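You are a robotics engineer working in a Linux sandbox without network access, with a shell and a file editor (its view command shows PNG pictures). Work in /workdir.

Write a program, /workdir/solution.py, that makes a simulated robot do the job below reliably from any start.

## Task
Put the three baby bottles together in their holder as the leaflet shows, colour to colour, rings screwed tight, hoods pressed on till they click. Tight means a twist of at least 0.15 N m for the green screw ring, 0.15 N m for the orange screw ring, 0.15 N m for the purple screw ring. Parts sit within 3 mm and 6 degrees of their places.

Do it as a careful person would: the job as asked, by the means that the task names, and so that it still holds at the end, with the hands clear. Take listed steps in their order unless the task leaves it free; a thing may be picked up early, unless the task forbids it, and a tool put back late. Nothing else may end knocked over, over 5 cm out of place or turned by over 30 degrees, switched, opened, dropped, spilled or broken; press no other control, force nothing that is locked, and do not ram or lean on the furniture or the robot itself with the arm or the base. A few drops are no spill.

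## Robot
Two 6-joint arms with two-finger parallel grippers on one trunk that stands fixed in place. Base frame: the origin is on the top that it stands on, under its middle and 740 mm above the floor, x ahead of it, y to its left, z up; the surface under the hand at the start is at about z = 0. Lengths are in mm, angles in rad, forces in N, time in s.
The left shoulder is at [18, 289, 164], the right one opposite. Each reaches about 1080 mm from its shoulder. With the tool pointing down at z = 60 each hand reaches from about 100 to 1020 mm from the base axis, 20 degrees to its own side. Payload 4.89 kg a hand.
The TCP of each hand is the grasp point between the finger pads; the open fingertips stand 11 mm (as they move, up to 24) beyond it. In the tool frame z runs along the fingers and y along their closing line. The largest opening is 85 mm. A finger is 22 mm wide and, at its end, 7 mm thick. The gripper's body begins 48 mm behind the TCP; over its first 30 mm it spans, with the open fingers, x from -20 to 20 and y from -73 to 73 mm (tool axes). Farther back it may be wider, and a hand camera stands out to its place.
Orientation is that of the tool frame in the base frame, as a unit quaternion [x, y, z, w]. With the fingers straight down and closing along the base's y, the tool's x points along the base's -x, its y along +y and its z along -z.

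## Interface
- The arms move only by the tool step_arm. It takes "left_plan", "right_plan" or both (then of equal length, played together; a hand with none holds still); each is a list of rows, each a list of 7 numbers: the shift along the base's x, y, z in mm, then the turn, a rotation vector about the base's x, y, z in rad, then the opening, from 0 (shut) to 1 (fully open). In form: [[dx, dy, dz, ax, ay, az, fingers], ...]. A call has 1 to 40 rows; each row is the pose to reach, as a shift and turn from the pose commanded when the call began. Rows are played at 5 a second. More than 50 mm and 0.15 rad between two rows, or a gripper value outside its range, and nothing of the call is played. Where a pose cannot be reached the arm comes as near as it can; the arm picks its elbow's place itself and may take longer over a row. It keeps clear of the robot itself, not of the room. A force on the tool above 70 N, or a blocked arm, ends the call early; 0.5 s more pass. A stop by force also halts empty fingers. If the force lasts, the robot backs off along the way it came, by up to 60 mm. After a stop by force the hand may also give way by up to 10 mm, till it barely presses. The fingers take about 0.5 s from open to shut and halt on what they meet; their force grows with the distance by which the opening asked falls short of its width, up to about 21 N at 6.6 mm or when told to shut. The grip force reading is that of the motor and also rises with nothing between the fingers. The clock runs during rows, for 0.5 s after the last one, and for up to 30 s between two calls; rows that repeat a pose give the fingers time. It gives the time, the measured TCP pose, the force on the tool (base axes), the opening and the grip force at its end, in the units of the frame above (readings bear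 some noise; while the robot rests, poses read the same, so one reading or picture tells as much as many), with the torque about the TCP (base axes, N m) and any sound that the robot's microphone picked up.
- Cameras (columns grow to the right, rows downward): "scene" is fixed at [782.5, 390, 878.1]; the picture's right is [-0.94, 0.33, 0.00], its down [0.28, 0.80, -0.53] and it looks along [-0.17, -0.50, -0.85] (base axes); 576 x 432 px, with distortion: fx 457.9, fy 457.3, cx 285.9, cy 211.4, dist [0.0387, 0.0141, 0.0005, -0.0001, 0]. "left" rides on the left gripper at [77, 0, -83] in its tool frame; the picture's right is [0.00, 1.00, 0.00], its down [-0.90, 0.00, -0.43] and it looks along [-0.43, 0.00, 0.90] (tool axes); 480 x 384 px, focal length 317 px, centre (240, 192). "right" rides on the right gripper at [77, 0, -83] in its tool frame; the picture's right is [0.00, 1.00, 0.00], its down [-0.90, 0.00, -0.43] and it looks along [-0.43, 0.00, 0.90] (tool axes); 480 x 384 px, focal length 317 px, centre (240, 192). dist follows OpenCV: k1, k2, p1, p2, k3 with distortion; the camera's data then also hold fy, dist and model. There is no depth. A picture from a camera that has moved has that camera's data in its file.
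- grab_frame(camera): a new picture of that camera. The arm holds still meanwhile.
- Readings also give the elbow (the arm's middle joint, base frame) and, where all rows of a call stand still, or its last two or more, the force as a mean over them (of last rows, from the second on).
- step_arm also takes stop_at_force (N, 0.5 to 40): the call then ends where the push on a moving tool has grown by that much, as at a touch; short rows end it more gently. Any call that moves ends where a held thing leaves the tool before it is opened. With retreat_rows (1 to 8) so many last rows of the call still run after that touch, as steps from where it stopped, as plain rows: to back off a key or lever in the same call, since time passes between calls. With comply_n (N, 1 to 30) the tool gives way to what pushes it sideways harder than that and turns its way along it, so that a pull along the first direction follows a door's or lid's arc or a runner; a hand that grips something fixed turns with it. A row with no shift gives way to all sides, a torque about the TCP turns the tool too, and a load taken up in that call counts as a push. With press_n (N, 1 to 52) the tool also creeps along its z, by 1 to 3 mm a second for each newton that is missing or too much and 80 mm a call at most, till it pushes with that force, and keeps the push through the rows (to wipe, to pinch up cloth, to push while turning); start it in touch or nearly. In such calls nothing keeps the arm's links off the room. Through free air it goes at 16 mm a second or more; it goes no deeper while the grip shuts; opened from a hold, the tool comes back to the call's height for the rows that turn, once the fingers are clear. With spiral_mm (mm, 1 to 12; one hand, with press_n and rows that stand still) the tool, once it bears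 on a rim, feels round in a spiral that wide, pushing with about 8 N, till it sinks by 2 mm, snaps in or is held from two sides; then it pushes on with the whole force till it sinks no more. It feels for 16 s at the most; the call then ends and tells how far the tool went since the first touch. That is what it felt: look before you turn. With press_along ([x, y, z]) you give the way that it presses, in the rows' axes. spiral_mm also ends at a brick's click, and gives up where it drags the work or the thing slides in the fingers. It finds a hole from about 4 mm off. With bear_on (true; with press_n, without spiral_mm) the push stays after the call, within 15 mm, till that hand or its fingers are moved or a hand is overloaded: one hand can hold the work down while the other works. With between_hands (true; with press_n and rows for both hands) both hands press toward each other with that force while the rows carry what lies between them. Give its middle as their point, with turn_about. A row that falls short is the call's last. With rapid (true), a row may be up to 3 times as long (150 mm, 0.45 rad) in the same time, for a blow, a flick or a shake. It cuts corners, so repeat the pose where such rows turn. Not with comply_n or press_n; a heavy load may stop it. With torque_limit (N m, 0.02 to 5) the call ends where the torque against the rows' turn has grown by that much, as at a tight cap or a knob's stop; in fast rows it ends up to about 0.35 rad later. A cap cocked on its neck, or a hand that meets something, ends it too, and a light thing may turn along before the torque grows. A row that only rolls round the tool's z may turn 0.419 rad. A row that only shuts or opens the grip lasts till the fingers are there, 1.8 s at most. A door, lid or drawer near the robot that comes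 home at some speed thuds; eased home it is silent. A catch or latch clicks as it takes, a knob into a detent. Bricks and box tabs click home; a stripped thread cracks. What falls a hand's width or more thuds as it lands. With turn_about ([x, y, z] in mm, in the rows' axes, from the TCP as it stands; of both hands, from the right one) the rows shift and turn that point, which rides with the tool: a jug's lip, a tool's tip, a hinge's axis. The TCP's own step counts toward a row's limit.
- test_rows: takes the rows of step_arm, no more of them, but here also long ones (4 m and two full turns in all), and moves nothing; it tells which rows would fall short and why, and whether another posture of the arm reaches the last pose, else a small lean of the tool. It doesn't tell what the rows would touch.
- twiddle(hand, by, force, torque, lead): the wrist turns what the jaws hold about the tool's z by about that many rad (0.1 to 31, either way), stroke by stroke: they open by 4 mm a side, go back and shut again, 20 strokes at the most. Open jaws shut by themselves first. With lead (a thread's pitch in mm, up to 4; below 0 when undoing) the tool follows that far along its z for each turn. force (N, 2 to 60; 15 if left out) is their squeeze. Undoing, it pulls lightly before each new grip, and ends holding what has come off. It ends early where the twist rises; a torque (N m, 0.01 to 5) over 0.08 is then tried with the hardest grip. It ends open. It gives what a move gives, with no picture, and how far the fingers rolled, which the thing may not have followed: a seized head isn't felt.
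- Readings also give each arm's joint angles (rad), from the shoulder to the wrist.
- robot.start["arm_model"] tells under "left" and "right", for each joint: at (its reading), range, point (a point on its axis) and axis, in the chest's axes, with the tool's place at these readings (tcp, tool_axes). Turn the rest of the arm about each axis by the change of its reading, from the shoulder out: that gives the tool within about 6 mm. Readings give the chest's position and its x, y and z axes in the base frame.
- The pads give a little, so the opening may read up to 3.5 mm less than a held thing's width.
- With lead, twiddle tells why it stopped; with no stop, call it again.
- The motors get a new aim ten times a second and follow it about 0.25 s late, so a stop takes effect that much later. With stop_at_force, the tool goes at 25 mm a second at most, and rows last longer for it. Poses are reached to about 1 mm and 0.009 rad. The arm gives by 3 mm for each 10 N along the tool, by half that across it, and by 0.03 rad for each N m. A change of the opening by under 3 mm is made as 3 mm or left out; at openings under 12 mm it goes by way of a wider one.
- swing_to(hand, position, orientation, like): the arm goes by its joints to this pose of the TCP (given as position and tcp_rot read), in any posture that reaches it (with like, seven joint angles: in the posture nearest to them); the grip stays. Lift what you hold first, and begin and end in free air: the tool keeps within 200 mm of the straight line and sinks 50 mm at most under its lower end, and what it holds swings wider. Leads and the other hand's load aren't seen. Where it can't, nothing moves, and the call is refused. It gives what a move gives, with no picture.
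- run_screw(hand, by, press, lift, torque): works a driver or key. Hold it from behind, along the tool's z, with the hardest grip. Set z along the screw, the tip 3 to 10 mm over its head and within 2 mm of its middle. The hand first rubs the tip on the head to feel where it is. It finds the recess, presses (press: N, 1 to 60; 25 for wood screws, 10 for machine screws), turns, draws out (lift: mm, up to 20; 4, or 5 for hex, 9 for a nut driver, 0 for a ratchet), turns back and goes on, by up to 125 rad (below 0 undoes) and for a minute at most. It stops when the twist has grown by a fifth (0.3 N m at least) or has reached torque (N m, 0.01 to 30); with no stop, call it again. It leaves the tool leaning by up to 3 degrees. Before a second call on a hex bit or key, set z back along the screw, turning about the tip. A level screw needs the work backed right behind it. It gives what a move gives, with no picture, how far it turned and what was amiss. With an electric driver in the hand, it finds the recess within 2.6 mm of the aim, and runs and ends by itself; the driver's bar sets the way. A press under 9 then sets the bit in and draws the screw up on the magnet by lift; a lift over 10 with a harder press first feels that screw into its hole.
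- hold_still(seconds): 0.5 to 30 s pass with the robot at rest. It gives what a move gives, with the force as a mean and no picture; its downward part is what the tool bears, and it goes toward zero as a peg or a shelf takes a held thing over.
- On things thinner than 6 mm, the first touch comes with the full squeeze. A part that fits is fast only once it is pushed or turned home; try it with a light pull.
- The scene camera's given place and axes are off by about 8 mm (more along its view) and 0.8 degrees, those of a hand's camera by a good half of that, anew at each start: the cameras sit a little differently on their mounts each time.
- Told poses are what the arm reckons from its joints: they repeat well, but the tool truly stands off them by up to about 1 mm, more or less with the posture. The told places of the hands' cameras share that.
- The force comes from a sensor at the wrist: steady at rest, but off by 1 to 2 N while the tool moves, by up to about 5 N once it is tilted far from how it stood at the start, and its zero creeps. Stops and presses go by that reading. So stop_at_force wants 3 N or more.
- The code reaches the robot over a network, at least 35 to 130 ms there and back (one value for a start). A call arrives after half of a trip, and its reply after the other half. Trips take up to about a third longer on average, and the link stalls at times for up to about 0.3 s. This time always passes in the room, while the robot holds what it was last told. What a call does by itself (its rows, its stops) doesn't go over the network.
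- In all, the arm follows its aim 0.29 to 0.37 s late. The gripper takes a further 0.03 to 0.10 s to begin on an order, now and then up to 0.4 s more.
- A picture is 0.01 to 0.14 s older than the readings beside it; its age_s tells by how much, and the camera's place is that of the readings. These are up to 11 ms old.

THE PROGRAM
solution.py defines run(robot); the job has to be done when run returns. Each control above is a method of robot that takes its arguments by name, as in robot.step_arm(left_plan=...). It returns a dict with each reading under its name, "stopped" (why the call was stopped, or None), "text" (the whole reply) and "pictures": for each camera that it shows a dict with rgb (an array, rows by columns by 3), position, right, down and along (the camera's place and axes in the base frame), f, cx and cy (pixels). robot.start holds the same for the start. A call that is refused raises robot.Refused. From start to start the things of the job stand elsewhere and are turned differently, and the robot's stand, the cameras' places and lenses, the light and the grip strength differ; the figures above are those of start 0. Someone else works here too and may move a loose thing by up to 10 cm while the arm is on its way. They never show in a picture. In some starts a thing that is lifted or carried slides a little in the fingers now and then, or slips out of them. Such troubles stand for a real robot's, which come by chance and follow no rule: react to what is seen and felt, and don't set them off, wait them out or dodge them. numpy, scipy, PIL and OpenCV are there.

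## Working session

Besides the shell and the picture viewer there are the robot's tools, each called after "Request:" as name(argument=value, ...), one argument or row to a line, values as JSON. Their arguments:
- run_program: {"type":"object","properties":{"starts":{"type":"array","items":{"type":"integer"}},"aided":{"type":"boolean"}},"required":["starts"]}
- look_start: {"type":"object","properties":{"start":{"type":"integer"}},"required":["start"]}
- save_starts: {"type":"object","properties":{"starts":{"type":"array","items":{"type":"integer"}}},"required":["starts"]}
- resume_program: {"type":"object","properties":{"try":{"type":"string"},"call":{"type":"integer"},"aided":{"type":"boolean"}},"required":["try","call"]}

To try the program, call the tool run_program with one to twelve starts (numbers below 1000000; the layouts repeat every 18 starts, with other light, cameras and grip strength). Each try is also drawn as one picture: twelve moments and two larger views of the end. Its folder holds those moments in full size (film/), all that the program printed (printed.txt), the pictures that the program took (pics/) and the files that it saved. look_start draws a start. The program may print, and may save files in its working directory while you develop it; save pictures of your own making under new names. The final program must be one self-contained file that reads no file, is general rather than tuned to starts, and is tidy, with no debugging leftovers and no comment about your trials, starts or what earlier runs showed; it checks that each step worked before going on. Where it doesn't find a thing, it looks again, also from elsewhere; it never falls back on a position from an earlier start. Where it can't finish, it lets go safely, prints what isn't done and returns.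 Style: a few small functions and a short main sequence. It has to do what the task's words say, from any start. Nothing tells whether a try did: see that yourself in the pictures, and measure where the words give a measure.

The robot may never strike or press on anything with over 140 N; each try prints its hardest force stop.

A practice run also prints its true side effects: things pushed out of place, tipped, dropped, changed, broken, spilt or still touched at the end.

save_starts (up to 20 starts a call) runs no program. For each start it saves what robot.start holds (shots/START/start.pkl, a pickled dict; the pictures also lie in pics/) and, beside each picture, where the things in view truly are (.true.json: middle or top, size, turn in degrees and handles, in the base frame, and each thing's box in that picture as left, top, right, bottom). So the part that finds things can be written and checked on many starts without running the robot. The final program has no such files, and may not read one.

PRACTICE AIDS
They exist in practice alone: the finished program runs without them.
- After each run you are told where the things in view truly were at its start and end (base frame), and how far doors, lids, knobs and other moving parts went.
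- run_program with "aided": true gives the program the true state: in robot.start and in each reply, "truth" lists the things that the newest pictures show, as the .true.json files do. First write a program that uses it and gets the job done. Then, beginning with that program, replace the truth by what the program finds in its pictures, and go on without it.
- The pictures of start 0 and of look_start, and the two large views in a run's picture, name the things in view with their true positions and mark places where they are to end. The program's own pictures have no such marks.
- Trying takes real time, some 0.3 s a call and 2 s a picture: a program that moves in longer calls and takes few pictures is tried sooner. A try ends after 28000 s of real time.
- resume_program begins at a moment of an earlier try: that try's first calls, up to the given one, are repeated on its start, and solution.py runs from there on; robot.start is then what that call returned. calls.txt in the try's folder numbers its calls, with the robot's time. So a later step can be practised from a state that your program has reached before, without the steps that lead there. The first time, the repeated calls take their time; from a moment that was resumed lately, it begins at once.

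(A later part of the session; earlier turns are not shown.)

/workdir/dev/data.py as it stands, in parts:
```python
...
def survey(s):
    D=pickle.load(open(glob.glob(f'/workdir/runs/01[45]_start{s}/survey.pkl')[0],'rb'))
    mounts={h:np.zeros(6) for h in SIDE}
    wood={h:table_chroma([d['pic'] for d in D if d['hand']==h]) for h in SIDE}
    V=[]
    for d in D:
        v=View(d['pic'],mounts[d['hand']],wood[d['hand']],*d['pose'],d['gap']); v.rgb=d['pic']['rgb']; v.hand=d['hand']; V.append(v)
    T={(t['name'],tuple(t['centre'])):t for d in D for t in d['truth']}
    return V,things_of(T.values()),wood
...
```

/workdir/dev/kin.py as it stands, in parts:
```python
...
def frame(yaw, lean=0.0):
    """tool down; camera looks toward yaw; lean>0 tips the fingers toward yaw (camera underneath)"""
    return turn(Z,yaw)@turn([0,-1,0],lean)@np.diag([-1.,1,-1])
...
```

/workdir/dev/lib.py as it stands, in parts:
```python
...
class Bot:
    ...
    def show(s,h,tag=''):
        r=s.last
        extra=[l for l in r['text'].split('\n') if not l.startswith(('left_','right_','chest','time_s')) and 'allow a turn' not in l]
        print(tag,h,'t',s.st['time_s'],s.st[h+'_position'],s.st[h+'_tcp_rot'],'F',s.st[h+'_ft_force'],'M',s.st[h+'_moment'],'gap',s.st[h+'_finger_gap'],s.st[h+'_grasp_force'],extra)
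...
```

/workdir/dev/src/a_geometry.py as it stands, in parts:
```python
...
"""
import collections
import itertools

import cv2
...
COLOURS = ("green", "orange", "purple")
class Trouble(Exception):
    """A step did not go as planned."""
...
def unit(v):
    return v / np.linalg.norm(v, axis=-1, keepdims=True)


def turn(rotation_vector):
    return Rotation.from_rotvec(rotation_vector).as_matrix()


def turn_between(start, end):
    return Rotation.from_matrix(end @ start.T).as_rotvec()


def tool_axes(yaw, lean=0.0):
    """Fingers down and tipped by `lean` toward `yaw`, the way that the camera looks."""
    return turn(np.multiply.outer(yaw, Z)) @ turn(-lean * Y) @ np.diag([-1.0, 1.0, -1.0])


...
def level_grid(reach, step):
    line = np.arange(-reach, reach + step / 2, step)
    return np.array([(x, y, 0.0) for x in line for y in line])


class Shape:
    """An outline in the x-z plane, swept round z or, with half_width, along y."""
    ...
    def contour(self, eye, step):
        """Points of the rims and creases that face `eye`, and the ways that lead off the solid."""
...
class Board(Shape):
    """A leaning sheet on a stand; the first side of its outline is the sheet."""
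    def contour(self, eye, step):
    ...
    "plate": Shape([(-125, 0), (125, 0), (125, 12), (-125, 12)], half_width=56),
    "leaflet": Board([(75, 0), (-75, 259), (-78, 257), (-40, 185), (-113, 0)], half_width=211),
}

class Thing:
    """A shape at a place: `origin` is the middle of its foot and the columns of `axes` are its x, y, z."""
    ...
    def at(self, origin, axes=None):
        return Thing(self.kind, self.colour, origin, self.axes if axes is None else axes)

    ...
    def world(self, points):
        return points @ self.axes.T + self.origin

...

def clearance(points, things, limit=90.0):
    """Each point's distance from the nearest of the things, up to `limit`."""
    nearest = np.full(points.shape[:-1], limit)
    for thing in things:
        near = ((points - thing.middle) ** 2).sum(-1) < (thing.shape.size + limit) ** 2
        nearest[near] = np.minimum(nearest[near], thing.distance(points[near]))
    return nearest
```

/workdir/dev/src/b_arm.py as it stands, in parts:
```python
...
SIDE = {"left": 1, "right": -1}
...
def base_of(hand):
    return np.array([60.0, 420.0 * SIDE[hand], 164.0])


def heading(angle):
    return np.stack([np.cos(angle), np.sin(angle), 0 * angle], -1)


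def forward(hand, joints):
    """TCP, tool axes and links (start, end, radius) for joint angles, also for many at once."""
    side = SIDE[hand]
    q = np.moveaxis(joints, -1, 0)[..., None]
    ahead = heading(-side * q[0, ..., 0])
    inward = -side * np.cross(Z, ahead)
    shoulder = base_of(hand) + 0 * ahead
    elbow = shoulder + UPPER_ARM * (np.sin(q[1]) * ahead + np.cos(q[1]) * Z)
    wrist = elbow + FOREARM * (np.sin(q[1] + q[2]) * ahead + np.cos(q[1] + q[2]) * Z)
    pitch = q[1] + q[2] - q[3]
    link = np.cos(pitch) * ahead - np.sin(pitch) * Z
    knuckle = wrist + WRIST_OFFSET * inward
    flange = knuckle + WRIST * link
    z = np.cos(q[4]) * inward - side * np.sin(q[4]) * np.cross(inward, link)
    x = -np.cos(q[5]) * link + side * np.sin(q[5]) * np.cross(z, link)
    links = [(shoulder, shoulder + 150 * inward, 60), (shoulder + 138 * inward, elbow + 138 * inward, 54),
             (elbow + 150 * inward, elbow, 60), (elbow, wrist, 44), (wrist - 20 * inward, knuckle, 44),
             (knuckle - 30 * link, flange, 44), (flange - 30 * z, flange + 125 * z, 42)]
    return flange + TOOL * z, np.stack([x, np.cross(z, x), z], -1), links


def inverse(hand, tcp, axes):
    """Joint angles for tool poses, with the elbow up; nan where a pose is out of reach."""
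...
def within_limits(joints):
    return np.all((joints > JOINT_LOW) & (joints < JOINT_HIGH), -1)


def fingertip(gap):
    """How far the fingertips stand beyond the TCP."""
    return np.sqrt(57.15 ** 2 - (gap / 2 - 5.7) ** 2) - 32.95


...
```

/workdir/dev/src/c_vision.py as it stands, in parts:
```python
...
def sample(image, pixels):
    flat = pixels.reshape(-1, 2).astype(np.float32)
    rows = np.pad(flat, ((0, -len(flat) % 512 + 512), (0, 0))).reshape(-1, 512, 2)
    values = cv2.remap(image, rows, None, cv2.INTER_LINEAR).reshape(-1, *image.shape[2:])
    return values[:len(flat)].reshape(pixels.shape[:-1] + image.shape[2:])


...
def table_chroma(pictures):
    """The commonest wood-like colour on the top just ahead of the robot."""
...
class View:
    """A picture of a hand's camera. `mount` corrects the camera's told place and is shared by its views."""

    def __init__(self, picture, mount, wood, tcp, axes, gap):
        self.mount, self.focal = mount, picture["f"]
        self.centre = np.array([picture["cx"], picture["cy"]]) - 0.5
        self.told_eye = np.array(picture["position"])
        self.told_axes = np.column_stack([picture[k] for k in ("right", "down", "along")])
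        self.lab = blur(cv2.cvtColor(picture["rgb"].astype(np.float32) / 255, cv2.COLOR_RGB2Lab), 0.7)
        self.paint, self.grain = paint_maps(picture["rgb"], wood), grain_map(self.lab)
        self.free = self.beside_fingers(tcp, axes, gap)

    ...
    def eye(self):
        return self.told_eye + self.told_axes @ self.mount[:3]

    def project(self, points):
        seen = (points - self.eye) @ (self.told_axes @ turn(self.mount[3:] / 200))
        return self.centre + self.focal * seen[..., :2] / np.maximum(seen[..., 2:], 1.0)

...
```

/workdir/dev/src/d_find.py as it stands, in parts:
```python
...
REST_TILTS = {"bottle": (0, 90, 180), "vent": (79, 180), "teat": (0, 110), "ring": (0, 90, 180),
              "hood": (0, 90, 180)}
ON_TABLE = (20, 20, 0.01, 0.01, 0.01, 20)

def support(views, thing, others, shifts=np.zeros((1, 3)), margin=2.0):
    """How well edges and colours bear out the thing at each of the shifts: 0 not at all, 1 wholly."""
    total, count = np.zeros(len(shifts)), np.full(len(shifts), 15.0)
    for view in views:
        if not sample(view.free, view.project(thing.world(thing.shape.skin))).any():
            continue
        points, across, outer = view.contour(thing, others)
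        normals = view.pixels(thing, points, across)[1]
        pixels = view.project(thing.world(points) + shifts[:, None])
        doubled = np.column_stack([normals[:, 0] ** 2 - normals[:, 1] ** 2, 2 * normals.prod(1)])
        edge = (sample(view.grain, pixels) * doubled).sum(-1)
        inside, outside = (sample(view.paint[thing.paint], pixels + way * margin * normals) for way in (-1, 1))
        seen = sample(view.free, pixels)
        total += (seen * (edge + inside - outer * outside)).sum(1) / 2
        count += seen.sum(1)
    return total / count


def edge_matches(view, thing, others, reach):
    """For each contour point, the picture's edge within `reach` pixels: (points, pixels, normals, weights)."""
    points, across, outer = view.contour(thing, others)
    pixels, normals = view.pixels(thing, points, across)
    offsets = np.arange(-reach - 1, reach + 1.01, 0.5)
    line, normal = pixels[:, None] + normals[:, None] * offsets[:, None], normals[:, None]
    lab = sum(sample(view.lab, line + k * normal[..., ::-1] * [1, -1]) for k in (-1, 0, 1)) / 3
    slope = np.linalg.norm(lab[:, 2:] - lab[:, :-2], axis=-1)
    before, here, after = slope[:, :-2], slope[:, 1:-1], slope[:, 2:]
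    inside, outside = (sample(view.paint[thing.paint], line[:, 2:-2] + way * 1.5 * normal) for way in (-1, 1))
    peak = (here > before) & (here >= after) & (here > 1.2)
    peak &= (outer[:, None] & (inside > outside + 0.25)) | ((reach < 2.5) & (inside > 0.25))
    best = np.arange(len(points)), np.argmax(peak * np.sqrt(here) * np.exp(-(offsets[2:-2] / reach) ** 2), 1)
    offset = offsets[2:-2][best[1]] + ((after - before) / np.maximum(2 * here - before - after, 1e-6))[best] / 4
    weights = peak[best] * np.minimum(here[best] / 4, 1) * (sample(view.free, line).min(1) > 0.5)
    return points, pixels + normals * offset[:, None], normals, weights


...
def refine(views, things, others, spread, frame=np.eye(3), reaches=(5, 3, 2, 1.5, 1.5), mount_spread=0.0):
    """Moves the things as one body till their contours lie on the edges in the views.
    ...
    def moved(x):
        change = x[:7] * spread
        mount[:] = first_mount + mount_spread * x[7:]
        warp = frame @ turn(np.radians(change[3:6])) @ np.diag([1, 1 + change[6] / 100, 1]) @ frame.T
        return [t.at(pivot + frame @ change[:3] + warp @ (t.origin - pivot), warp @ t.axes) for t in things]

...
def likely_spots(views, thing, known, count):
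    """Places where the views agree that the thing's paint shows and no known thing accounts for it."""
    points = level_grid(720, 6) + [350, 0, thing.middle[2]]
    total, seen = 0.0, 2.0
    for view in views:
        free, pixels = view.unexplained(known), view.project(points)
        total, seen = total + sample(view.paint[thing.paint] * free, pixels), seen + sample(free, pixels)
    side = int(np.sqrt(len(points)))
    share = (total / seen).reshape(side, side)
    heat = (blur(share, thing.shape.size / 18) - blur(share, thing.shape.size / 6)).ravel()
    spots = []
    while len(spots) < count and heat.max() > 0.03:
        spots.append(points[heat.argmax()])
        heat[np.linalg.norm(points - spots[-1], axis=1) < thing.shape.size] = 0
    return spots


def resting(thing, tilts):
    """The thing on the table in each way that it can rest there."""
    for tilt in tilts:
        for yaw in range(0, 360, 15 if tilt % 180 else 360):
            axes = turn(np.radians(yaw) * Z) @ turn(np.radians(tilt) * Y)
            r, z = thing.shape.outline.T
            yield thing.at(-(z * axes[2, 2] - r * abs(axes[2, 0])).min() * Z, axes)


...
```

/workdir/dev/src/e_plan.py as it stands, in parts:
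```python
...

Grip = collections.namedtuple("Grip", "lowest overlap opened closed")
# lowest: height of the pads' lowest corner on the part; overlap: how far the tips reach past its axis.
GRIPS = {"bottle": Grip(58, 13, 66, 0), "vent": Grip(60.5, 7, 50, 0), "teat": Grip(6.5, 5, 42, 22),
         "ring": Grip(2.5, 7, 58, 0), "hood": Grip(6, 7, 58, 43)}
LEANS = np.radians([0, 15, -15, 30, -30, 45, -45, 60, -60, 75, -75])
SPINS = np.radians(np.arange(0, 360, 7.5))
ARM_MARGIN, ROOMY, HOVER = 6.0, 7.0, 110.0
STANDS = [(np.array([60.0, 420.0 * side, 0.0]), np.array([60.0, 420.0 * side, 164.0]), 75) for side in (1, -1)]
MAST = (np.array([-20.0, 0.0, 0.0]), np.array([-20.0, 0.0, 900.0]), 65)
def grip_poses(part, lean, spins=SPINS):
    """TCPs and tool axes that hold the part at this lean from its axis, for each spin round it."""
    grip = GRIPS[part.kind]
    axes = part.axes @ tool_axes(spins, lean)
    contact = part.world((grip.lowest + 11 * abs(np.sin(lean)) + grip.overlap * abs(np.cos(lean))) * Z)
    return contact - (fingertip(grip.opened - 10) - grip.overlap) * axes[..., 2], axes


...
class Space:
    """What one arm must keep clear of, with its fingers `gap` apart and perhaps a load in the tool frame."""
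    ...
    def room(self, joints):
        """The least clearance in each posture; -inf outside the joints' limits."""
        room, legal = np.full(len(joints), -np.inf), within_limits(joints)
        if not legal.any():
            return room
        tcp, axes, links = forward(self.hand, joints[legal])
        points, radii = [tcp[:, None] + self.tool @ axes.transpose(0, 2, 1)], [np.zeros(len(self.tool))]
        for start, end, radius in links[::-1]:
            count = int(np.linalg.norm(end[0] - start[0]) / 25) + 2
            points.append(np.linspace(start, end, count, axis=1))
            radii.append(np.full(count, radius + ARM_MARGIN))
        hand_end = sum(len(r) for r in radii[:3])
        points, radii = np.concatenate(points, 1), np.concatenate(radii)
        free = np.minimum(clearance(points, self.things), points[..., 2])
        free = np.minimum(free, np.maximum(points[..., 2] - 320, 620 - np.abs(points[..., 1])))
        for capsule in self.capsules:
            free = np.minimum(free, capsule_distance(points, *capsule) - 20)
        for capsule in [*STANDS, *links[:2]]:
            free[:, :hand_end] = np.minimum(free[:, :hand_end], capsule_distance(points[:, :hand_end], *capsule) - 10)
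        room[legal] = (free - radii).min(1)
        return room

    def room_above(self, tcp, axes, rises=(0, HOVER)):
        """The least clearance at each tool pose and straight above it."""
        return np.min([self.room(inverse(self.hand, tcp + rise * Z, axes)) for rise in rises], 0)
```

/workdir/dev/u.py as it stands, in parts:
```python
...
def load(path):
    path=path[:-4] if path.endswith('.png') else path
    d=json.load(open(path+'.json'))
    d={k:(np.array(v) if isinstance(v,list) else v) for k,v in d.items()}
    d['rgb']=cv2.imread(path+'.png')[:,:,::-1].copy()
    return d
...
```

View /workdir/tmp/a.png

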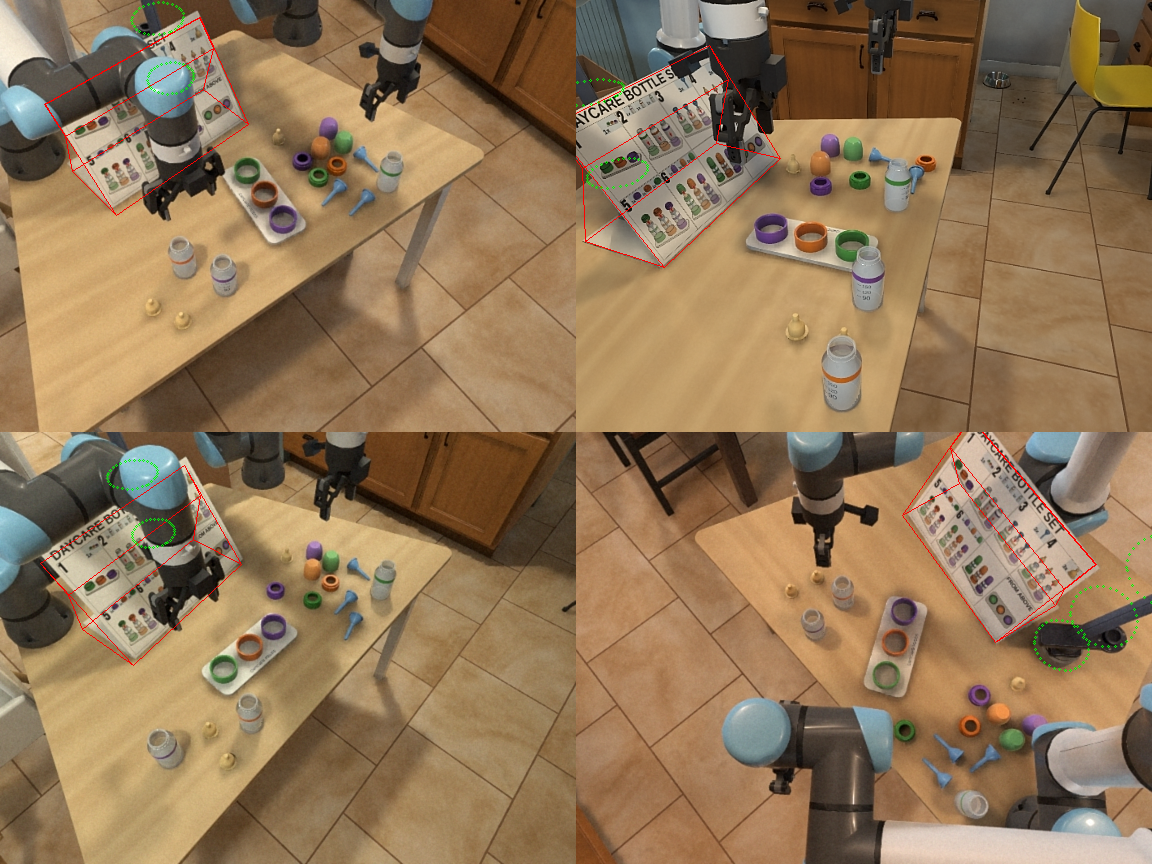

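```bash
cd /workdir/dev/src; python - <<'E'
s=open('a_geometry.py').read()
s=s.replace('''    "leaflet": Board([(75, 0), (-75, 259), (-78, 257), (-40, 185), (-113, 0)], half_width=211),
''','''    "leaflet": Board([(75, 0), (-75, 259), (-78, 257), (68, 3), (-113, 3), (-113, 0)], half_width=211),
    "ribs": Shape([(72, 0), (-42, 197), (-112, 0)], half_width=128),
''')
s=s.replace('''def clearance(points''','''def displaced(things, pivot, shift, warp=np.eye(3)):
    """The things turned as one body about `pivot`, then shifted."""
    return [t.at(pivot + shift + warp @ (t.origin - pivot), warp @ t.axes) for t in things]


def clearance(points''')
open('a_geometry.py','w').write(s)
s=open('b_arm.py').read()
s=s.replace("(shoulder, shoulder + 150 * inward, 60), (shoulder + 138 * inward, elbow + 138 * inward, 54)","(shoulder, shoulder + 158 * inward, 60), (shoulder + 138 * inward, elbow + 138 * inward, 52)")
open('b_arm.py','w').write(s)
s=open('e_plan.py').read()
s=s.replace('''GRIPS = {"bottle": Grip(58, 13, 66, 0), "vent": Grip(60.5, 7, 50, 0), "teat": Grip(6.5, 5, 42, 22),
         "ring": Grip(2.5, 7, 58, 0), "hood": Grip(6, 7, 58, 43)}''','''GRIPS = {"bottle": Grip(58, 13, 66, 0, 54), "vent": Grip(60.5, 7, 47, 0, 36.5), "teat": Grip(6.5, 5, 42, 22, 24),
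         "ring": Grip(2.5, 7, 58, 0, 48.5), "hood": Grip(6, 7, 58, 43, 46)}''').replace('"lowest overlap opened closed"','"lowest overlap opened closed width"').replace("fingertip(grip.opened - 10)","fingertip(grip.width)")
s=s.replace("6.0, 7.0, 110.0","6.0, 7.0, 125.0")
s=s.replace("points[..., 2])\n        free = np.minimum(free, np.maximum(points[..., 2] - 320, 620 - np.abs(points[..., 1])))","points[..., 2] + 4)\n        within_table = np.minimum(620 - np.abs(points[..., 1]), points[..., 0] + 250)\n        free = np.minimum(free, np.maximum(points[..., 2] - 320, within_table))")
a=s.index('    def room_above')
s=s[:a]+'''    def room_at(self, tcp, axes, offsets=(0,)):
        """The least clearance of each tool pose when it is shifted by the offsets."""
        return np.min([self.room(inverse(self.hand, tcp + offset, axes)) for offset in offsets], 0)

    def ease(self, tcp, axes, offsets):
        """Rates tool poses: roomy, upright, closing level and near the arm is best; -inf if too tight."""
        room, joints = self.room_at(tcp, axes, offsets), inverse(self.hand, tcp, axes)
        strain = (2 * np.arccos(np.clip(-axes[:, 2, 2], -1, 1)) ** 2 + 8 * np.abs(axes[:, 2, 1])
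                  + 0.1 * np.abs(joints[:, 5]) + np.linalg.norm(tcp - base_of(self.hand), axis=1) / 400)
        return np.where(room > -3, np.minimum(room, ROOMY) - strain, -np.inf)

    def route(self, start, goal):
        """Postures from start to goal: direct if that is free, else over lifted or folded postures."""
        def lifted(joints, height):
            tcp, axes, _ = forward(self.hand, joints)
            return list(inverse(self.hand, np.linspace(tcp, tcp + max(height - tcp[2], 0) * Z, 6), np.tile(axes, (6, 1, 1))))

        def folded(joints):
            return np.array([joints[0], *FOLDED[1:5], joints[5]])

        wanted = min(15.0, self.room(np.array([start, goal])).min() - 1)
        best = -3.0, None
        for fold, height in itertools.product((False, True), (0, 200, 260, 320, 380, 450)):
            up, down = lifted(start, height), lifted(goal, height)[::-1]
            corners = np.array(up + [folded(up[-1]), folded(down[0])] * fold + down)
            if within_limits(corners[1:]).all():
                path = joint_steps(self.hand, corners)
                best = max(best, (self.room(path).min(), path), key=lambda option: option[0])
            if best[1] is not None and best[0] >= wanted:
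                break
        if best[1] is None:
            raise Trouble(f"no free way for the {self.hand} arm")
        return best[1]


def joint_steps(hand, corners):
    """Postures along the corners, so close together that each is one row of a move."""
    fine = np.vstack([np.linspace(a, b, int(np.abs(b - a).max() / 0.005) + 2) for a, b in zip(corners, corners[1:])])
    tcp, axes, _ = forward(hand, fine)
    turns = Rotation.from_matrix(axes[1:] @ axes[:-1].transpose(0, 2, 1)).magnitude()
    rows = np.cumsum(np.maximum(np.linalg.norm(np.diff(tcp, axis=0), axis=1) / 38, turns / 0.12))
    return fine[1:][np.searchsorted(rows, np.linspace(0, rows[-1], int(rows[-1]) + 2)[1:])]
'''
s=s.replace("STANDS =","FOLDED = np.array([0.0, -0.6, 1.5, 0.9, np.pi / 2, 0.0])\nSTANDS =")
open('e_plan.py','w').write(s)

s=open('d_find.py').read()
a=s.index('def support'); b=s.index('def edge_matches')
s=s[:a]+'''def support(views, body, others, shifts=np.zeros((1, 3)), margin=2.0):
    """How well edges and colours bear out the body's things at each shift: 0 not at all, 1 wholly."""
    total, count = np.zeros(len(shifts)), np.full(len(shifts), 15.0)
    for view, thing in itertools.product(views, body):
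        if not sample(view.free, view.project(thing.world(thing.shape.skin))).any():
            continue
        points, across, outer = view.contour(thing, [t for t in (*others, *body) if t is not thing])
        normals = view.pixels(thing, points, across)[1]
        pixels = view.project(thing.world(points) + shifts[:, None])
        doubled = np.column_stack([normals[:, 0] ** 2 - normals[:, 1] ** 2, 2 * normals.prod(1)])
        edge = (sample(view.grain, pixels) * doubled).sum(-1)
        inside, outside = (sample(view.paint[thing.paint], pixels + way * margin * normals) for way in (-1, 1))
        seen = sample(view.free, pixels)
        total += (seen * (edge + inside - outer * outside)).sum(1) / 2
        count += seen.sum(1)
    return total / count


'''+s[b:]
s=s.replace("        return [t.at(pivot + frame @ change[:3] + warp @ (t.origin - pivot), warp @ t.axes) for t in things]","        return displaced(things, pivot, frame @ change[:3], warp)")
a=s.index('def resting')
s=s[:a]+'''def turnings(body, step):
    """The body turned about its first thing's upright, in steps of so many degrees."""
    return [displaced(body, body[0].origin, 0, turn(np.radians(yaw) * Z)) for yaw in range(0, 360, step)]


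def restings(part):
    """The part on the table in each way that it can rest there, as bodies."""
    bodies, (r, z) = [], part.shape.outline.T
    for tilt in REST_TILTS[part.kind]:
        axes = turn(np.radians(tilt) * Y)
        lowest = (z * axes[2, 2] - r * abs(axes[2, 0])).min()
        bodies += turnings([part.at(-lowest * Z, axes)], 15 if tilt % 180 else 360)
    return bodies


def search(views, bodies, known, spot, reach=20, step=4):
    """Of the bodies, shifted to within `reach` of the spot, the one that the views bear out best, and how well."""
    near = sorted((v for v in views if sample(v.free, v.project(spot))), key=lambda v: np.linalg.norm(v.eye - spot))
    shifts, tries, best = level_grid(reach, step), [], (0.0, None)
    for body in bodies if near else []:
        body = displaced(body, spot, (spot - body[0].middle) * [1, 1, 0])
        scores = support(near[:3], body, known, shifts, step / 2)
        tries.append((scores.max(), displaced(body, spot, shifts[scores.argmax()])))
    for _, body in sorted(tries, key=lambda t: -t[0])[:3]:
        body = refine(near[:6], body, known, ON_TABLE, reaches=(step * 1.5, 3, 2))
        if clearance(body[0].world(body[0].shape.skin), known).min() > -8:
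            best = max(best, (support(near[:6], body, known)[0], body), key=lambda t: t[0])
    return best


def search_all(views, bodies, known, count, **grid):
    """Searches the likeliest spots; gives (support, body), the best first."""
    found = [search(views, bodies, known, spot, **grid) for spot in likely_spots(views, bodies[0][0], known, count)]
    return sorted((f for f in found if f[1]), key=lambda f: -f[0])


def band_colour(views, bottle, known):
    band = bottle.world(27.2 * heading(np.arange(0, 6.28, 0.1)) + 75.5 * Z)
    seen = [(view, view.project(band[view.reaches(band, [*known, bottle])])) for view in views]
    return max(COLOURS, key=lambda c: sum(sample(view.paint[c] * view.free, pixels).sum() for view, pixels in seen))
'''
s=s.replace("while len(spots) < count and heat.max() > 0.03:","floor = max(heat.max() / 5, 0.02)\n    while len(spots) < count and heat.max() > floor:")
open('d_find.py','w').write(s)
E
cat > f_hand.py <<'E'


# ---------------------------------------------------------------- one arm

class Hand:
    """One arm with its gripper and camera. Moves start from the measured pose, so errors do not add up."""

    def __init__(self, robot, name, readings):
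        self.robot, self.name, self.readings = robot, name, readings
        self.opening, self.load = 85.0, None
        self.mount, self.wood = np.zeros(6), None
        self.parked = np.array([self.joints[0], *FOLDED[1:]])

    def read(self, quantity):
        return np.array(self.readings[f"{self.name}_{quantity}"], float)

    tcp = property(lambda self: self.read("position"))
    axes = property(lambda self: Rotation.from_quat(self.read("tcp_rot")).as_matrix())
    gap = property(lambda self: float(self.read("finger_gap")))
    joints = property(lambda self: inverse(self.name, self.tcp, self.axes))

    @property
    def held(self):
        """The load, in the base frame."""
        return displaced([self.load], 0 * Z, self.tcp, self.axes)[0]

    def step(self, shifts, turns, **options):
        """One call of step_arm; tells whether it ran to its end."""
        rows = [[*map(float, shift), *map(float, rotation), self.opening / 85] for shift, rotation in zip(shifts, turns)]
        reply = self.robot.step_arm(**{f"{self.name}_plan": rows}, **options)
        self.readings.update(reply)
        return not reply["stopped"]

    def follow(self, path):
        """Goes through the postures of a planned route."""
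        for part in np.array_split(path, len(path) // 20 + 1):
            tcp, axes, _ = forward(self.name, part)
            if not self.step(tcp - self.tcp, turn_between(self.axes, axes)):
                raise Trouble(self.readings["stopped"])
        if np.linalg.norm(self.tcp - tcp[-1]) > 40:
            raise Trouble(f"the {self.name} arm fell short")

    def slide(self, tcp, axes=None, stride=30.0, **options):
        """Goes in a straight line; tells whether it got there without a stop."""
        shift, rotation = tcp - self.tcp, turn_between(self.axes, self.axes if axes is None else axes)
        count = min(int(max(np.linalg.norm(shift) / stride, np.linalg.norm(rotation) / 0.12)) + 1, 40)
        shares = np.arange(1, count + 1)[:, None] / count
        return self.step(shares * shift, shares * rotation, **options)

    def grip(self, opening):
        self.opening = opening
        self.step([0 * Z], [0 * Z])

    def roll(self, angle, stride, **options):
        """Turns about the upright where the hand stands."""
        count = int(abs(angle) / stride) + 1
        return self.step(np.zeros((count, 3)), np.outer(np.arange(1, count + 1) / count * angle, Z), **options)

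    def picture(self):
        return self.robot.grab_frame(camera=self.name)["pictures"][self.name], self.tcp, self.axes, self.gap

    def look(self):
        return View(*self.picture(), self.mount, self.wood)
E
sed -i 's/def __init__(self, picture, mount, wood, tcp, axes, gap):/def __init__(self, picture, tcp, axes, gap, mount, wood):/' c_vision.py
sed -i 's/return Rotation.from_matrix(end @ start.T).as_rotvec()/return Rotation.from_matrix(end @ start.T).as_rotvec()/' a_geometry.py
cat > g_job.py <<'E'


# ---------------------------------------------------------------- the table as the robot knows it

STEPS = ("bottle", "vent", "teat", "ring", "hood")
SEAT = {"bottle": 12.0, "vent": 52.0, "teat": 124.0, "ring": 110.5, "hood": 127.0}
LET_GO = {"bottle": 12.0, "vent": 58.0, "teat": 124.0, "ring": 117.0, "hood": 127.5}
ENTRY = {"bottle": 36.0, "vent": 76.0, "teat": 14.0, "ring": 58.0, "hood": 50.0}
SURE = {"bottle": 0.45, "vent": 0.45, "teat": 0.27, "ring": 0.5, "hood": 0.5}
SOCKET_PITCH = 84.0


class Table:
    """The leaflet, the holder with what has been put into it, and the loose parts."""

    def __init__(self):
        self.fixed, self.loose = [], []
        self.holder = [Thing("socket", colour, (SOCKET_PITCH * place, 0, 12))
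                       for colour, place in (("orange", 0), ("green", -1), ("purple", 1))]

    def things(self, but=()):
        plate = Thing("plate", None, self.holder[0].origin * [1, 1, 0], self.holder[0].axes)
        return [t for t in (*self.fixed, plate, *self.holder, *self.loose) if t not in but]

    def stack(self, colour):
        return [t for t in self.holder if t.colour == colour]

    def open_colours(self, kind):
        return [c for c in COLOURS if kind not in [t.kind for t in self.stack(c)]]

    def missing(self, held=()):
        """The parts that are neither in the holder nor seen on the table nor held."""
        lacking = [Thing(kind, None if kind in ("vent", "teat") else colour)
                   for kind in STEPS for colour in self.open_colours(kind)]
        for part in (*self.loose, *held):
            lacking.remove(next(t for t in lacking if (t.kind, t.colour) == (part.kind, part.colour)))
        return lacking

    def find_leaflet(self, views):
        found = search_all(views, turnings([Thing("leaflet", None)], 6), [], 2, reach=120, step=12)
        if not found or found[0][0] < 0.35:
            raise Trouble("the leaflet's stand is not to be seen")
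        board = found[0][1][0]
        self.fixed = [board, Thing("ribs", None, board.origin, board.axes)]

    def find_holder(self, views):
        found = search_all(views, turnings(self.holder, 6), self.fixed, 4)
        if not found or found[0][0] < 0.35:
            return False
        self.holder = found[0][1]
        return True

    def find_parts(self, views, held=()):
        """Adds those of the missing parts that the views show."""
        for paint in dict.fromkeys(t.paint for t in self.missing(held)):
            kinds = {t.kind: t for t in self.missing(held) if t.paint == paint}
            bodies = [body for part in kinds.values() for body in restings(part)]
            for score, (part,) in search_all(views, bodies, self.things(), 6):
                if part.kind == "bottle":
                    part.colour = band_colour(views, part, self.things())
                wanted = any((t.kind, t.colour) == (part.kind, part.colour) for t in self.missing(held))
                apart = clearance(part.world(part.shape.skin), self.loose).min() > -6
                if score > SURE[part.kind] and wanted and apart:
                    self.loose.append(part)


# ---------------------------------------------------------------- the job

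Plan = collections.namedtuple("Plan", "hand part colour lean pick_spin place_spin")


class Job:
    def __init__(self, robot):
        readings = dict(robot.start)
        self.hands = [Hand(robot, name, readings) for name in SIDE]
        self.table = Table()

    def other(self, hand):
        return self.hands[hand is self.hands[0]]

    def space(self, hand, gap=None, but=(), load=None):
        """What the hand must keep clear of while the other arm is parked."""
        other = self.other(hand)
        tcp, axes, links = forward(other.name, other.parked)
        arm = [*links, (tcp - 95 * axes[:, 2], tcp - 20 * axes[:, 2], 105)]
        return Space(hand.name, self.table.things(but), arm, hand.gap if gap is None else gap, load or hand.load)

    def go(self, hand, joints):
        """Takes the arm to a posture by a free way, after the other arm has made room."""
        other = self.other(hand)
        if np.abs(other.joints - other.parked).max() > 0.1:
            other.follow(self.space(other).route(other.joints, other.parked))
        hand.follow(self.space(hand).route(hand.joints, joints))

    def inspect(self, hand, point, like, distance=110.0):
        """A view of the point from a free place, with the tool as nearly as may be turned like `like`."""
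        axes = np.concatenate([[like], *(tool_axes(SPINS[::3], lean) for lean in LEANS[[0, 3, 4]])])
        costs = np.linalg.norm(turn_between(like, axes), axis=1)
        space = self.space(hand)
        options = sorted(itertools.product(range(len(axes)), (0, 40, 90, 150, 220)), key=lambda o: costs[o[0]] + o[1] / 250)
        for batch in np.array_split(options, 12):
            turned, depth = axes[batch[:, 0]], distance + batch[:, 1]
            aside = 77 - (depth + 83) * (0.12 if hand.load else 0.3)
            tcp = point - aside[:, None] * turned[..., 0] - depth[:, None] * turned[..., 2]
            joints = inverse(hand.name, tcp, turned)
            sight = np.linspace(point, tcp + turned @ [77, 0, -83], 20, axis=1)[:, 5:]
            free = (space.room(joints) > 8) & (clearance(sight, self.table.fixed).min(1) > 15)
            if free.any():
                self.go(hand, joints[free.argmax()])
                return hand.look()
        raise Trouble(f"the {hand.name} camera cannot get a view")

    def survey(self):
        """Looks round from high up, corrects the cameras on the holder and finds the parts."""
        views = {hand: self.look_round(hand) for hand in self.hands}
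        everything = sum(views.values(), [])
        self.table.find_leaflet(everything)
        if not self.table.find_holder(everything):
            raise Trouble("the holder is not to be seen")
        self.table.fixed.append(Thing("unseen", None, (400, 0, 0)))
        for hand in self.hands:
            middle = self.table.holder[0].middle
            views[hand] += [self.inspect(hand, middle, tool_axes(yaw), distance)
                            for yaw, distance in ((0, 200), (1.5, 160), (2.8, 260), (-1.5, 200), (-2.6, 160))]
            self.table.holder = refine(views[hand], self.table.holder, self.table.fixed[:2], ON_TABLE,
                                       reaches=(14, 10, 6, 4, 3, 2, 1.5, 1.5), mount_spread=5.0)
        self.table.fixed.pop()
        everything = sum(views.values(), [])
        self.table.find_leaflet(everything)
        self.table.find_parts(everything)

    def look_round(self, hand):
        """Lifts the hand without swinging the arm and takes pictures all round the wrist."""
        high, pictures = np.array([hand.joints[0], -0.12, 1.42, 1.3, np.pi / 2, 0.0]), []
        for roll in (-2.6, -1.3, 0.0, 1.3, 2.6):
            hand.follow(joint_steps(hand.name, [hand.joints, high + roll * np.eye(6)[5]]))
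            pictures.append(hand.picture())
        hand.follow(joint_steps(hand.name, [hand.joints, hand.parked]))
        hand.wood = table_chroma([picture[0] for picture in pictures])
        return [View(*picture, hand.mount, hand.wood) for picture in pictures]

    def goal(self, part, colour):
        """The part where it is let go on that colour's stack."""
        below = self.table.stack(colour)[-1]
        return Thing(part.kind, colour, [*below.world(below.shape.height * Z)[:2], LET_GO[part.kind]])

    def plan(self, kind):
        """The easiest way to take one of the loose parts of this kind to an open place."""
        gap, best = GRIPS[kind].opened, (-np.inf, None)
        parts, colours = [t for t in self.table.loose if t.kind == kind], self.table.open_colours(kind)

        @functools.cache
        def placing(hand, colour, lean):
            space = self.space(hand, gap, but=self.table.stack(colour))
            return space.ease(*grip_poses(self.goal(parts[0], colour), lean), (0, (ENTRY[kind] + 10) * Z))

        for lean, hand, part in itertools.product(LEANS, self.hands, parts):
            if best[0] > 2 * ROOMY - 4 - 2 * lean ** 2:
                break
            tcp, axes = grip_poses(part, lean)
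            picking = self.space(hand, gap, but=[part]).ease(tcp, axes, (0, -25 * axes[..., 2], -70 * axes[..., 2], HOVER * Z))
            for colour in [c for c in colours if part.colour in (c, None) and picking.max() > -np.inf]:
                ease = placing(hand, colour, lean)
                if picking.max() + ease.max() > best[0]:
                    best = picking.max() + ease.max(), Plan(hand, part, colour, lean, SPINS[picking.argmax()], SPINS[ease.argmax()])
        if not best[1]:
            raise Trouble(f"no free grip on a {kind}")
        return best[1]

    def recheck(self, views, part):
        """Renews a loose part's place from close views."""
        others = self.table.things(but=[part])
        self.table.loose.remove(part)
        score, found = search(views, [[part]], others, part.middle, reach=8, step=2)
        if score < SURE[part.kind]:
            raise Trouble(f"the {part.kind} is not where it was")
        self.table.loose += found
        return found[0]

    def pick(self, plan):
        hand, part, grip = plan.hand, plan.part, GRIPS[plan.part.kind]
        hand.grip(grip.opened)
        views = [self.inspect(hand, part.middle, grip_poses(part, plan.lean, plan.pick_spin)[1], 130)]
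        part = self.recheck(views, part)
        tcp, axes = grip_poses(part, plan.lean, plan.pick_spin)
        self.go(hand, inverse(hand.name, tcp - 70 * axes[:, 2], axes))
        part = self.recheck([hand.look(), *views], part)
        tcp, axes = grip_poses(part, plan.lean, plan.pick_spin)
        hand.slide(tcp - 55 * axes[:, 2], axes)
        if not hand.slide(tcp, axes, 5, stop_at_force=8):
            hand.slide(tcp - 70 * axes[:, 2], axes)
            raise Trouble(f"the fingers met something at the {part.kind}")
        hand.grip(grip.closed)
        self.table.loose.remove(part)
        hand.load = part.at(hand.axes.T @ (part.origin - hand.tcp), hand.axes.T @ part.axes)
        hand.load.origin[1] = 0
        hand.slide(hand.tcp + HOVER * Z)
        self.measure_load(hand, hand.look())

    def measure_load(self, hand, view):
        """Finds how the part sits between the fingers."""
        held, shifts = hand.held, level_grid(8, 1)[:, [0, 2, 1]] @ hand.axes.T
        held = held.at(held.origin + shifts[support([view], [held], [], shifts, 3).argmax()])
        squeeze = 10 if held.kind in ("teat", "hood") else 0
        held, = refine([view], [held], [], (3, 1, 3, 1, 6, 1, squeeze), hand.axes, (12, 8, 5, 3, 2, 1.5))
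        if abs(hand.gap - GRIPS[held.kind].width) > 4 or support([view], [held], [])[0] < 0.2:
            raise Trouble(f"the {held.kind} is not in the fingers")
        rigid = Rotation.from_matrix(held.axes).as_matrix()
        hand.load = held.at(hand.axes.T @ (held.origin - hand.tcp), hand.axes.T @ rigid)

    def aim(self, hand, goal, like):
        """The tool pose, turned like `like`, that stands the load upright at the goal."""
        upright = like @ hand.load.axes[:, 2]
        axes = turn(unit(np.cross(upright, Z) + 1e-12) * np.arccos(min(upright[2], 1))) @ like
        return goal.origin - axes @ hand.load.origin, axes

    def follow_holder(self, views, colour, held=()):
        """Renews the place of the holder and of the top of one stack."""
        others = [*self.table.fixed, *self.table.loose, *held]
        holder = refine(views, self.table.holder, others, (4, 4, 0.01, 0.01, 0.01, 2), reaches=(8, 5, 3, 2, 1.5))
        if support(views, holder, others)[0] < 0.3:
            raise Trouble("the holder is not where it was")
        self.table.holder = holder
        stack = self.table.stack(colour)
        top = refine(views, stack[-2:][stack[-1].kind == "bottle":], self.table.things(but=stack[-2:]) + list(held),
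                     (1, 1, 0.01, 0.01, 0.01, 0.01), reaches=(4, 2, 1.5))
        return top[-1]

    def place(self, plan):
        hand, kind, colour = plan.hand, plan.part.kind, plan.colour
        goal = self.goal(plan.part, colour)
        like = self.aim(hand, goal, grip_poses(goal, plan.lean, plan.place_spin)[1])[1]
        view = self.inspect(hand, self.table.stack(colour)[-1].middle, like, 130)
        self.measure_load(hand, view)
        goal.origin[:2] = self.follow_holder([view], colour, [hand.held]).middle[:2]
        tcp, axes = self.aim(hand, goal, like)
        self.go(hand, inverse(hand.name, tcp + (ENTRY[kind] + 10) * Z, axes))
        self.measure_load(hand, hand.look())
        tcp, axes = self.aim(hand, goal, like)
        hand.slide(tcp + ENTRY[kind] * Z, axes)
        hand.slide(tcp + 12 * Z, axes, 5, stop_at_force=6) and hand.slide(tcp - 1 * Z, axes, 2, stop_at_force=5)
        if hand.tcp[2] > tcp[2] + 3:
            raise Trouble(f"the {kind} does not go home")
        hand.grip(GRIPS[kind].opened)
        hand.load = None
        self.table.holder.append(goal.at([*goal.origin[:2], LET_GO[kind] if kind == "ring" else SEAT[kind]]))
        hand.slide(hand.tcp + (ENTRY[kind] + 10) * Z)
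        self.verify(hand, colour)

    def verify(self, hand, colour):
        """Checks from two sides that the top part of the stack sits in its place."""
        part = self.table.stack(colour)[-1]
        top, like = part.world(part.shape.height * Z), hand.axes
        views = [self.inspect(hand, top, axes, 90) for axes in (like, turn(1.5 * Z) @ like)]
        others = self.table.things(but=[part])
        seen, = refine(views, [part], others, (2, 2, 2, 3, 3, 0.01))
        off = seen.world(seen.shape.height * Z) - top
        score = support(views, [seen], others)[0]
        print("verify", part.kind, colour, off.round(1), np.degrees(seen.tilt).round(1), round(score, 2))

    def screw(self, colour):
        """Runs the ring down and tightens it. The fingertips bear on its shoulder, which keeps the bottle still."""
        ring = self.table.stack(colour)[-1]
        tcp = ring.origin + (16 + fingertip(42.5)) * Z
        hand, first, sweep = self.widest_sweep(tcp, colour)
        hand.grip(54)
        self.go(hand, inverse(hand.name, tcp + 60 * Z, first))
        for stroke in range(8):
            idle = hand.read("moment")[2]
            hand.slide(tcp + 4 * Z, first, 5, stop_at_force=8)
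            hand.slide(tcp + 1 * Z, first, 5, stop_at_force=8)
            hand.grip(0)
            hand.roll(0, 1, press_n=15)
            print("start", hand.tcp, hand.gap, hand.read("ft_force"))
            hand.roll(-(sweep - 0.8), 0.2, press_n=15)
            tcp[2] = hand.tcp[2]
            print("stroke", hand.tcp, hand.read("moment")[2] - idle, hand.read("ft_force"))
            if tcp[2] < SEAT["ring"] + 16 + fingertip(42.5) + 1.2:
                hand.step(np.zeros((6, 3)), np.zeros((6, 3)), press_n=46)
                for _ in range(2):
                    hand.roll(-0.35, 0.05, press_n=46, torque_limit=0.4)
                    print("tight", hand.tcp, hand.read("moment")[2] - idle, hand.read("ft_force"), hand.readings["stopped"])
                break
            hand.grip(54)
            hand.slide(tcp + 25 * Z)
            hand.follow(joint_steps(hand.name, [hand.joints, inverse(hand.name, tcp + 8 * Z, first)]))
        hand.grip(54)
        ring.origin[2] = SEAT["ring"]
        hand.slide(tcp + 90 * Z)

    def widest_sweep(self, tcp, colour):
        """The hand that can turn farthest clockwise about the upright through tcp, its first axes and the angle."""
        best = 0, None
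        for hand in sorted(self.hands, key=lambda h: np.abs(h.joints - h.parked).max() < 0.1):
            joints = np.tile(inverse(hand.name, tcp, tool_axes(0.0)), (59, 1))
            joints[:, 5] = SIDE[hand.name] * np.linspace(2.9, -2.9, 59)
            if not within_limits(joints).all():
                continue
            axes = forward(hand.name, joints)[1]
            free = self.space(hand, 54, self.table.stack(colour)).room_at(tcp, axes, (-8 * Z, 60 * Z)) > 0
            for start, stop in np.flatnonzero(np.diff(np.r_[0, free, 0])).reshape(-1, 2):
                if stop - start > best[0]:
                    best = stop - start, (hand, axes[start], (stop - start - 1) * 0.1)
        if best[0] < 15:
            raise Trouble("no room to turn the ring")
        return best[1]

    def click(self, colour):
        """Presses the hood home with the shut fingers."""
        hood = self.table.stack(colour)[-1]
        tcp = hood.world((hood.shape.height + fingertip(0)) * Z)
        hand, first, sweep = self.widest_sweep(tcp, colour)
        axes = turn(-sweep / 2 * Z) @ first
        hand.grip(0)
        self.go(hand, inverse(hand.name, tcp + 25 * Z, axes))
        hand.slide(tcp - 3 * Z, axes, 3, stop_at_force=5)
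        for force in (20, 35, 50):
            hand.step(np.zeros((6, 3)), np.zeros((6, 3)), press_n=force)
            print("click", force, hand.tcp, hand.read("ft_force"), "heard" in hand.readings["text"])
            if "heard" in hand.readings["text"]:
                break
        hand.slide(tcp + 70 * Z)


def run(robot):
    job = Job(robot)
    job.survey()
    for kind in STEPS:
        for _ in COLOURS:
            plan = job.plan(kind)
            job.pick(plan)
            job.place(plan)
            if kind == "ring":
                job.screw(plan.colour)
            if kind == "hood":
                job.click(plan.colour)
    for hand in job.hands:
        job.go(hand, hand.parked)
E
python - <<'E'
s=open('a_geometry.py').read()
s=s.replace("import collections\n","import collections\nimport functools\n").replace('''    "ribs":''','''    "unseen": Shape([(-350, 0), (350, 0), (350, 115), (-350, 115)], half_width=250),
    "ribs":''')
open('a_geometry.py','w').write(s)
E
cd /workdir; dev/build.sh; sed -i "s/View(d\['pic'\],mounts\[d\['hand'\]\],wood\[d\['hand'\]\],\*d\['pose'\],d\['gap'\])/View(d['pic'],*d['pose'],d['gap'],mounts[d['hand']],wood[d['hand']])/" dev/data.py; python -c "
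import sys; sys.path.insert(0,'dev'); import sol"
```

```text
(no output)
```

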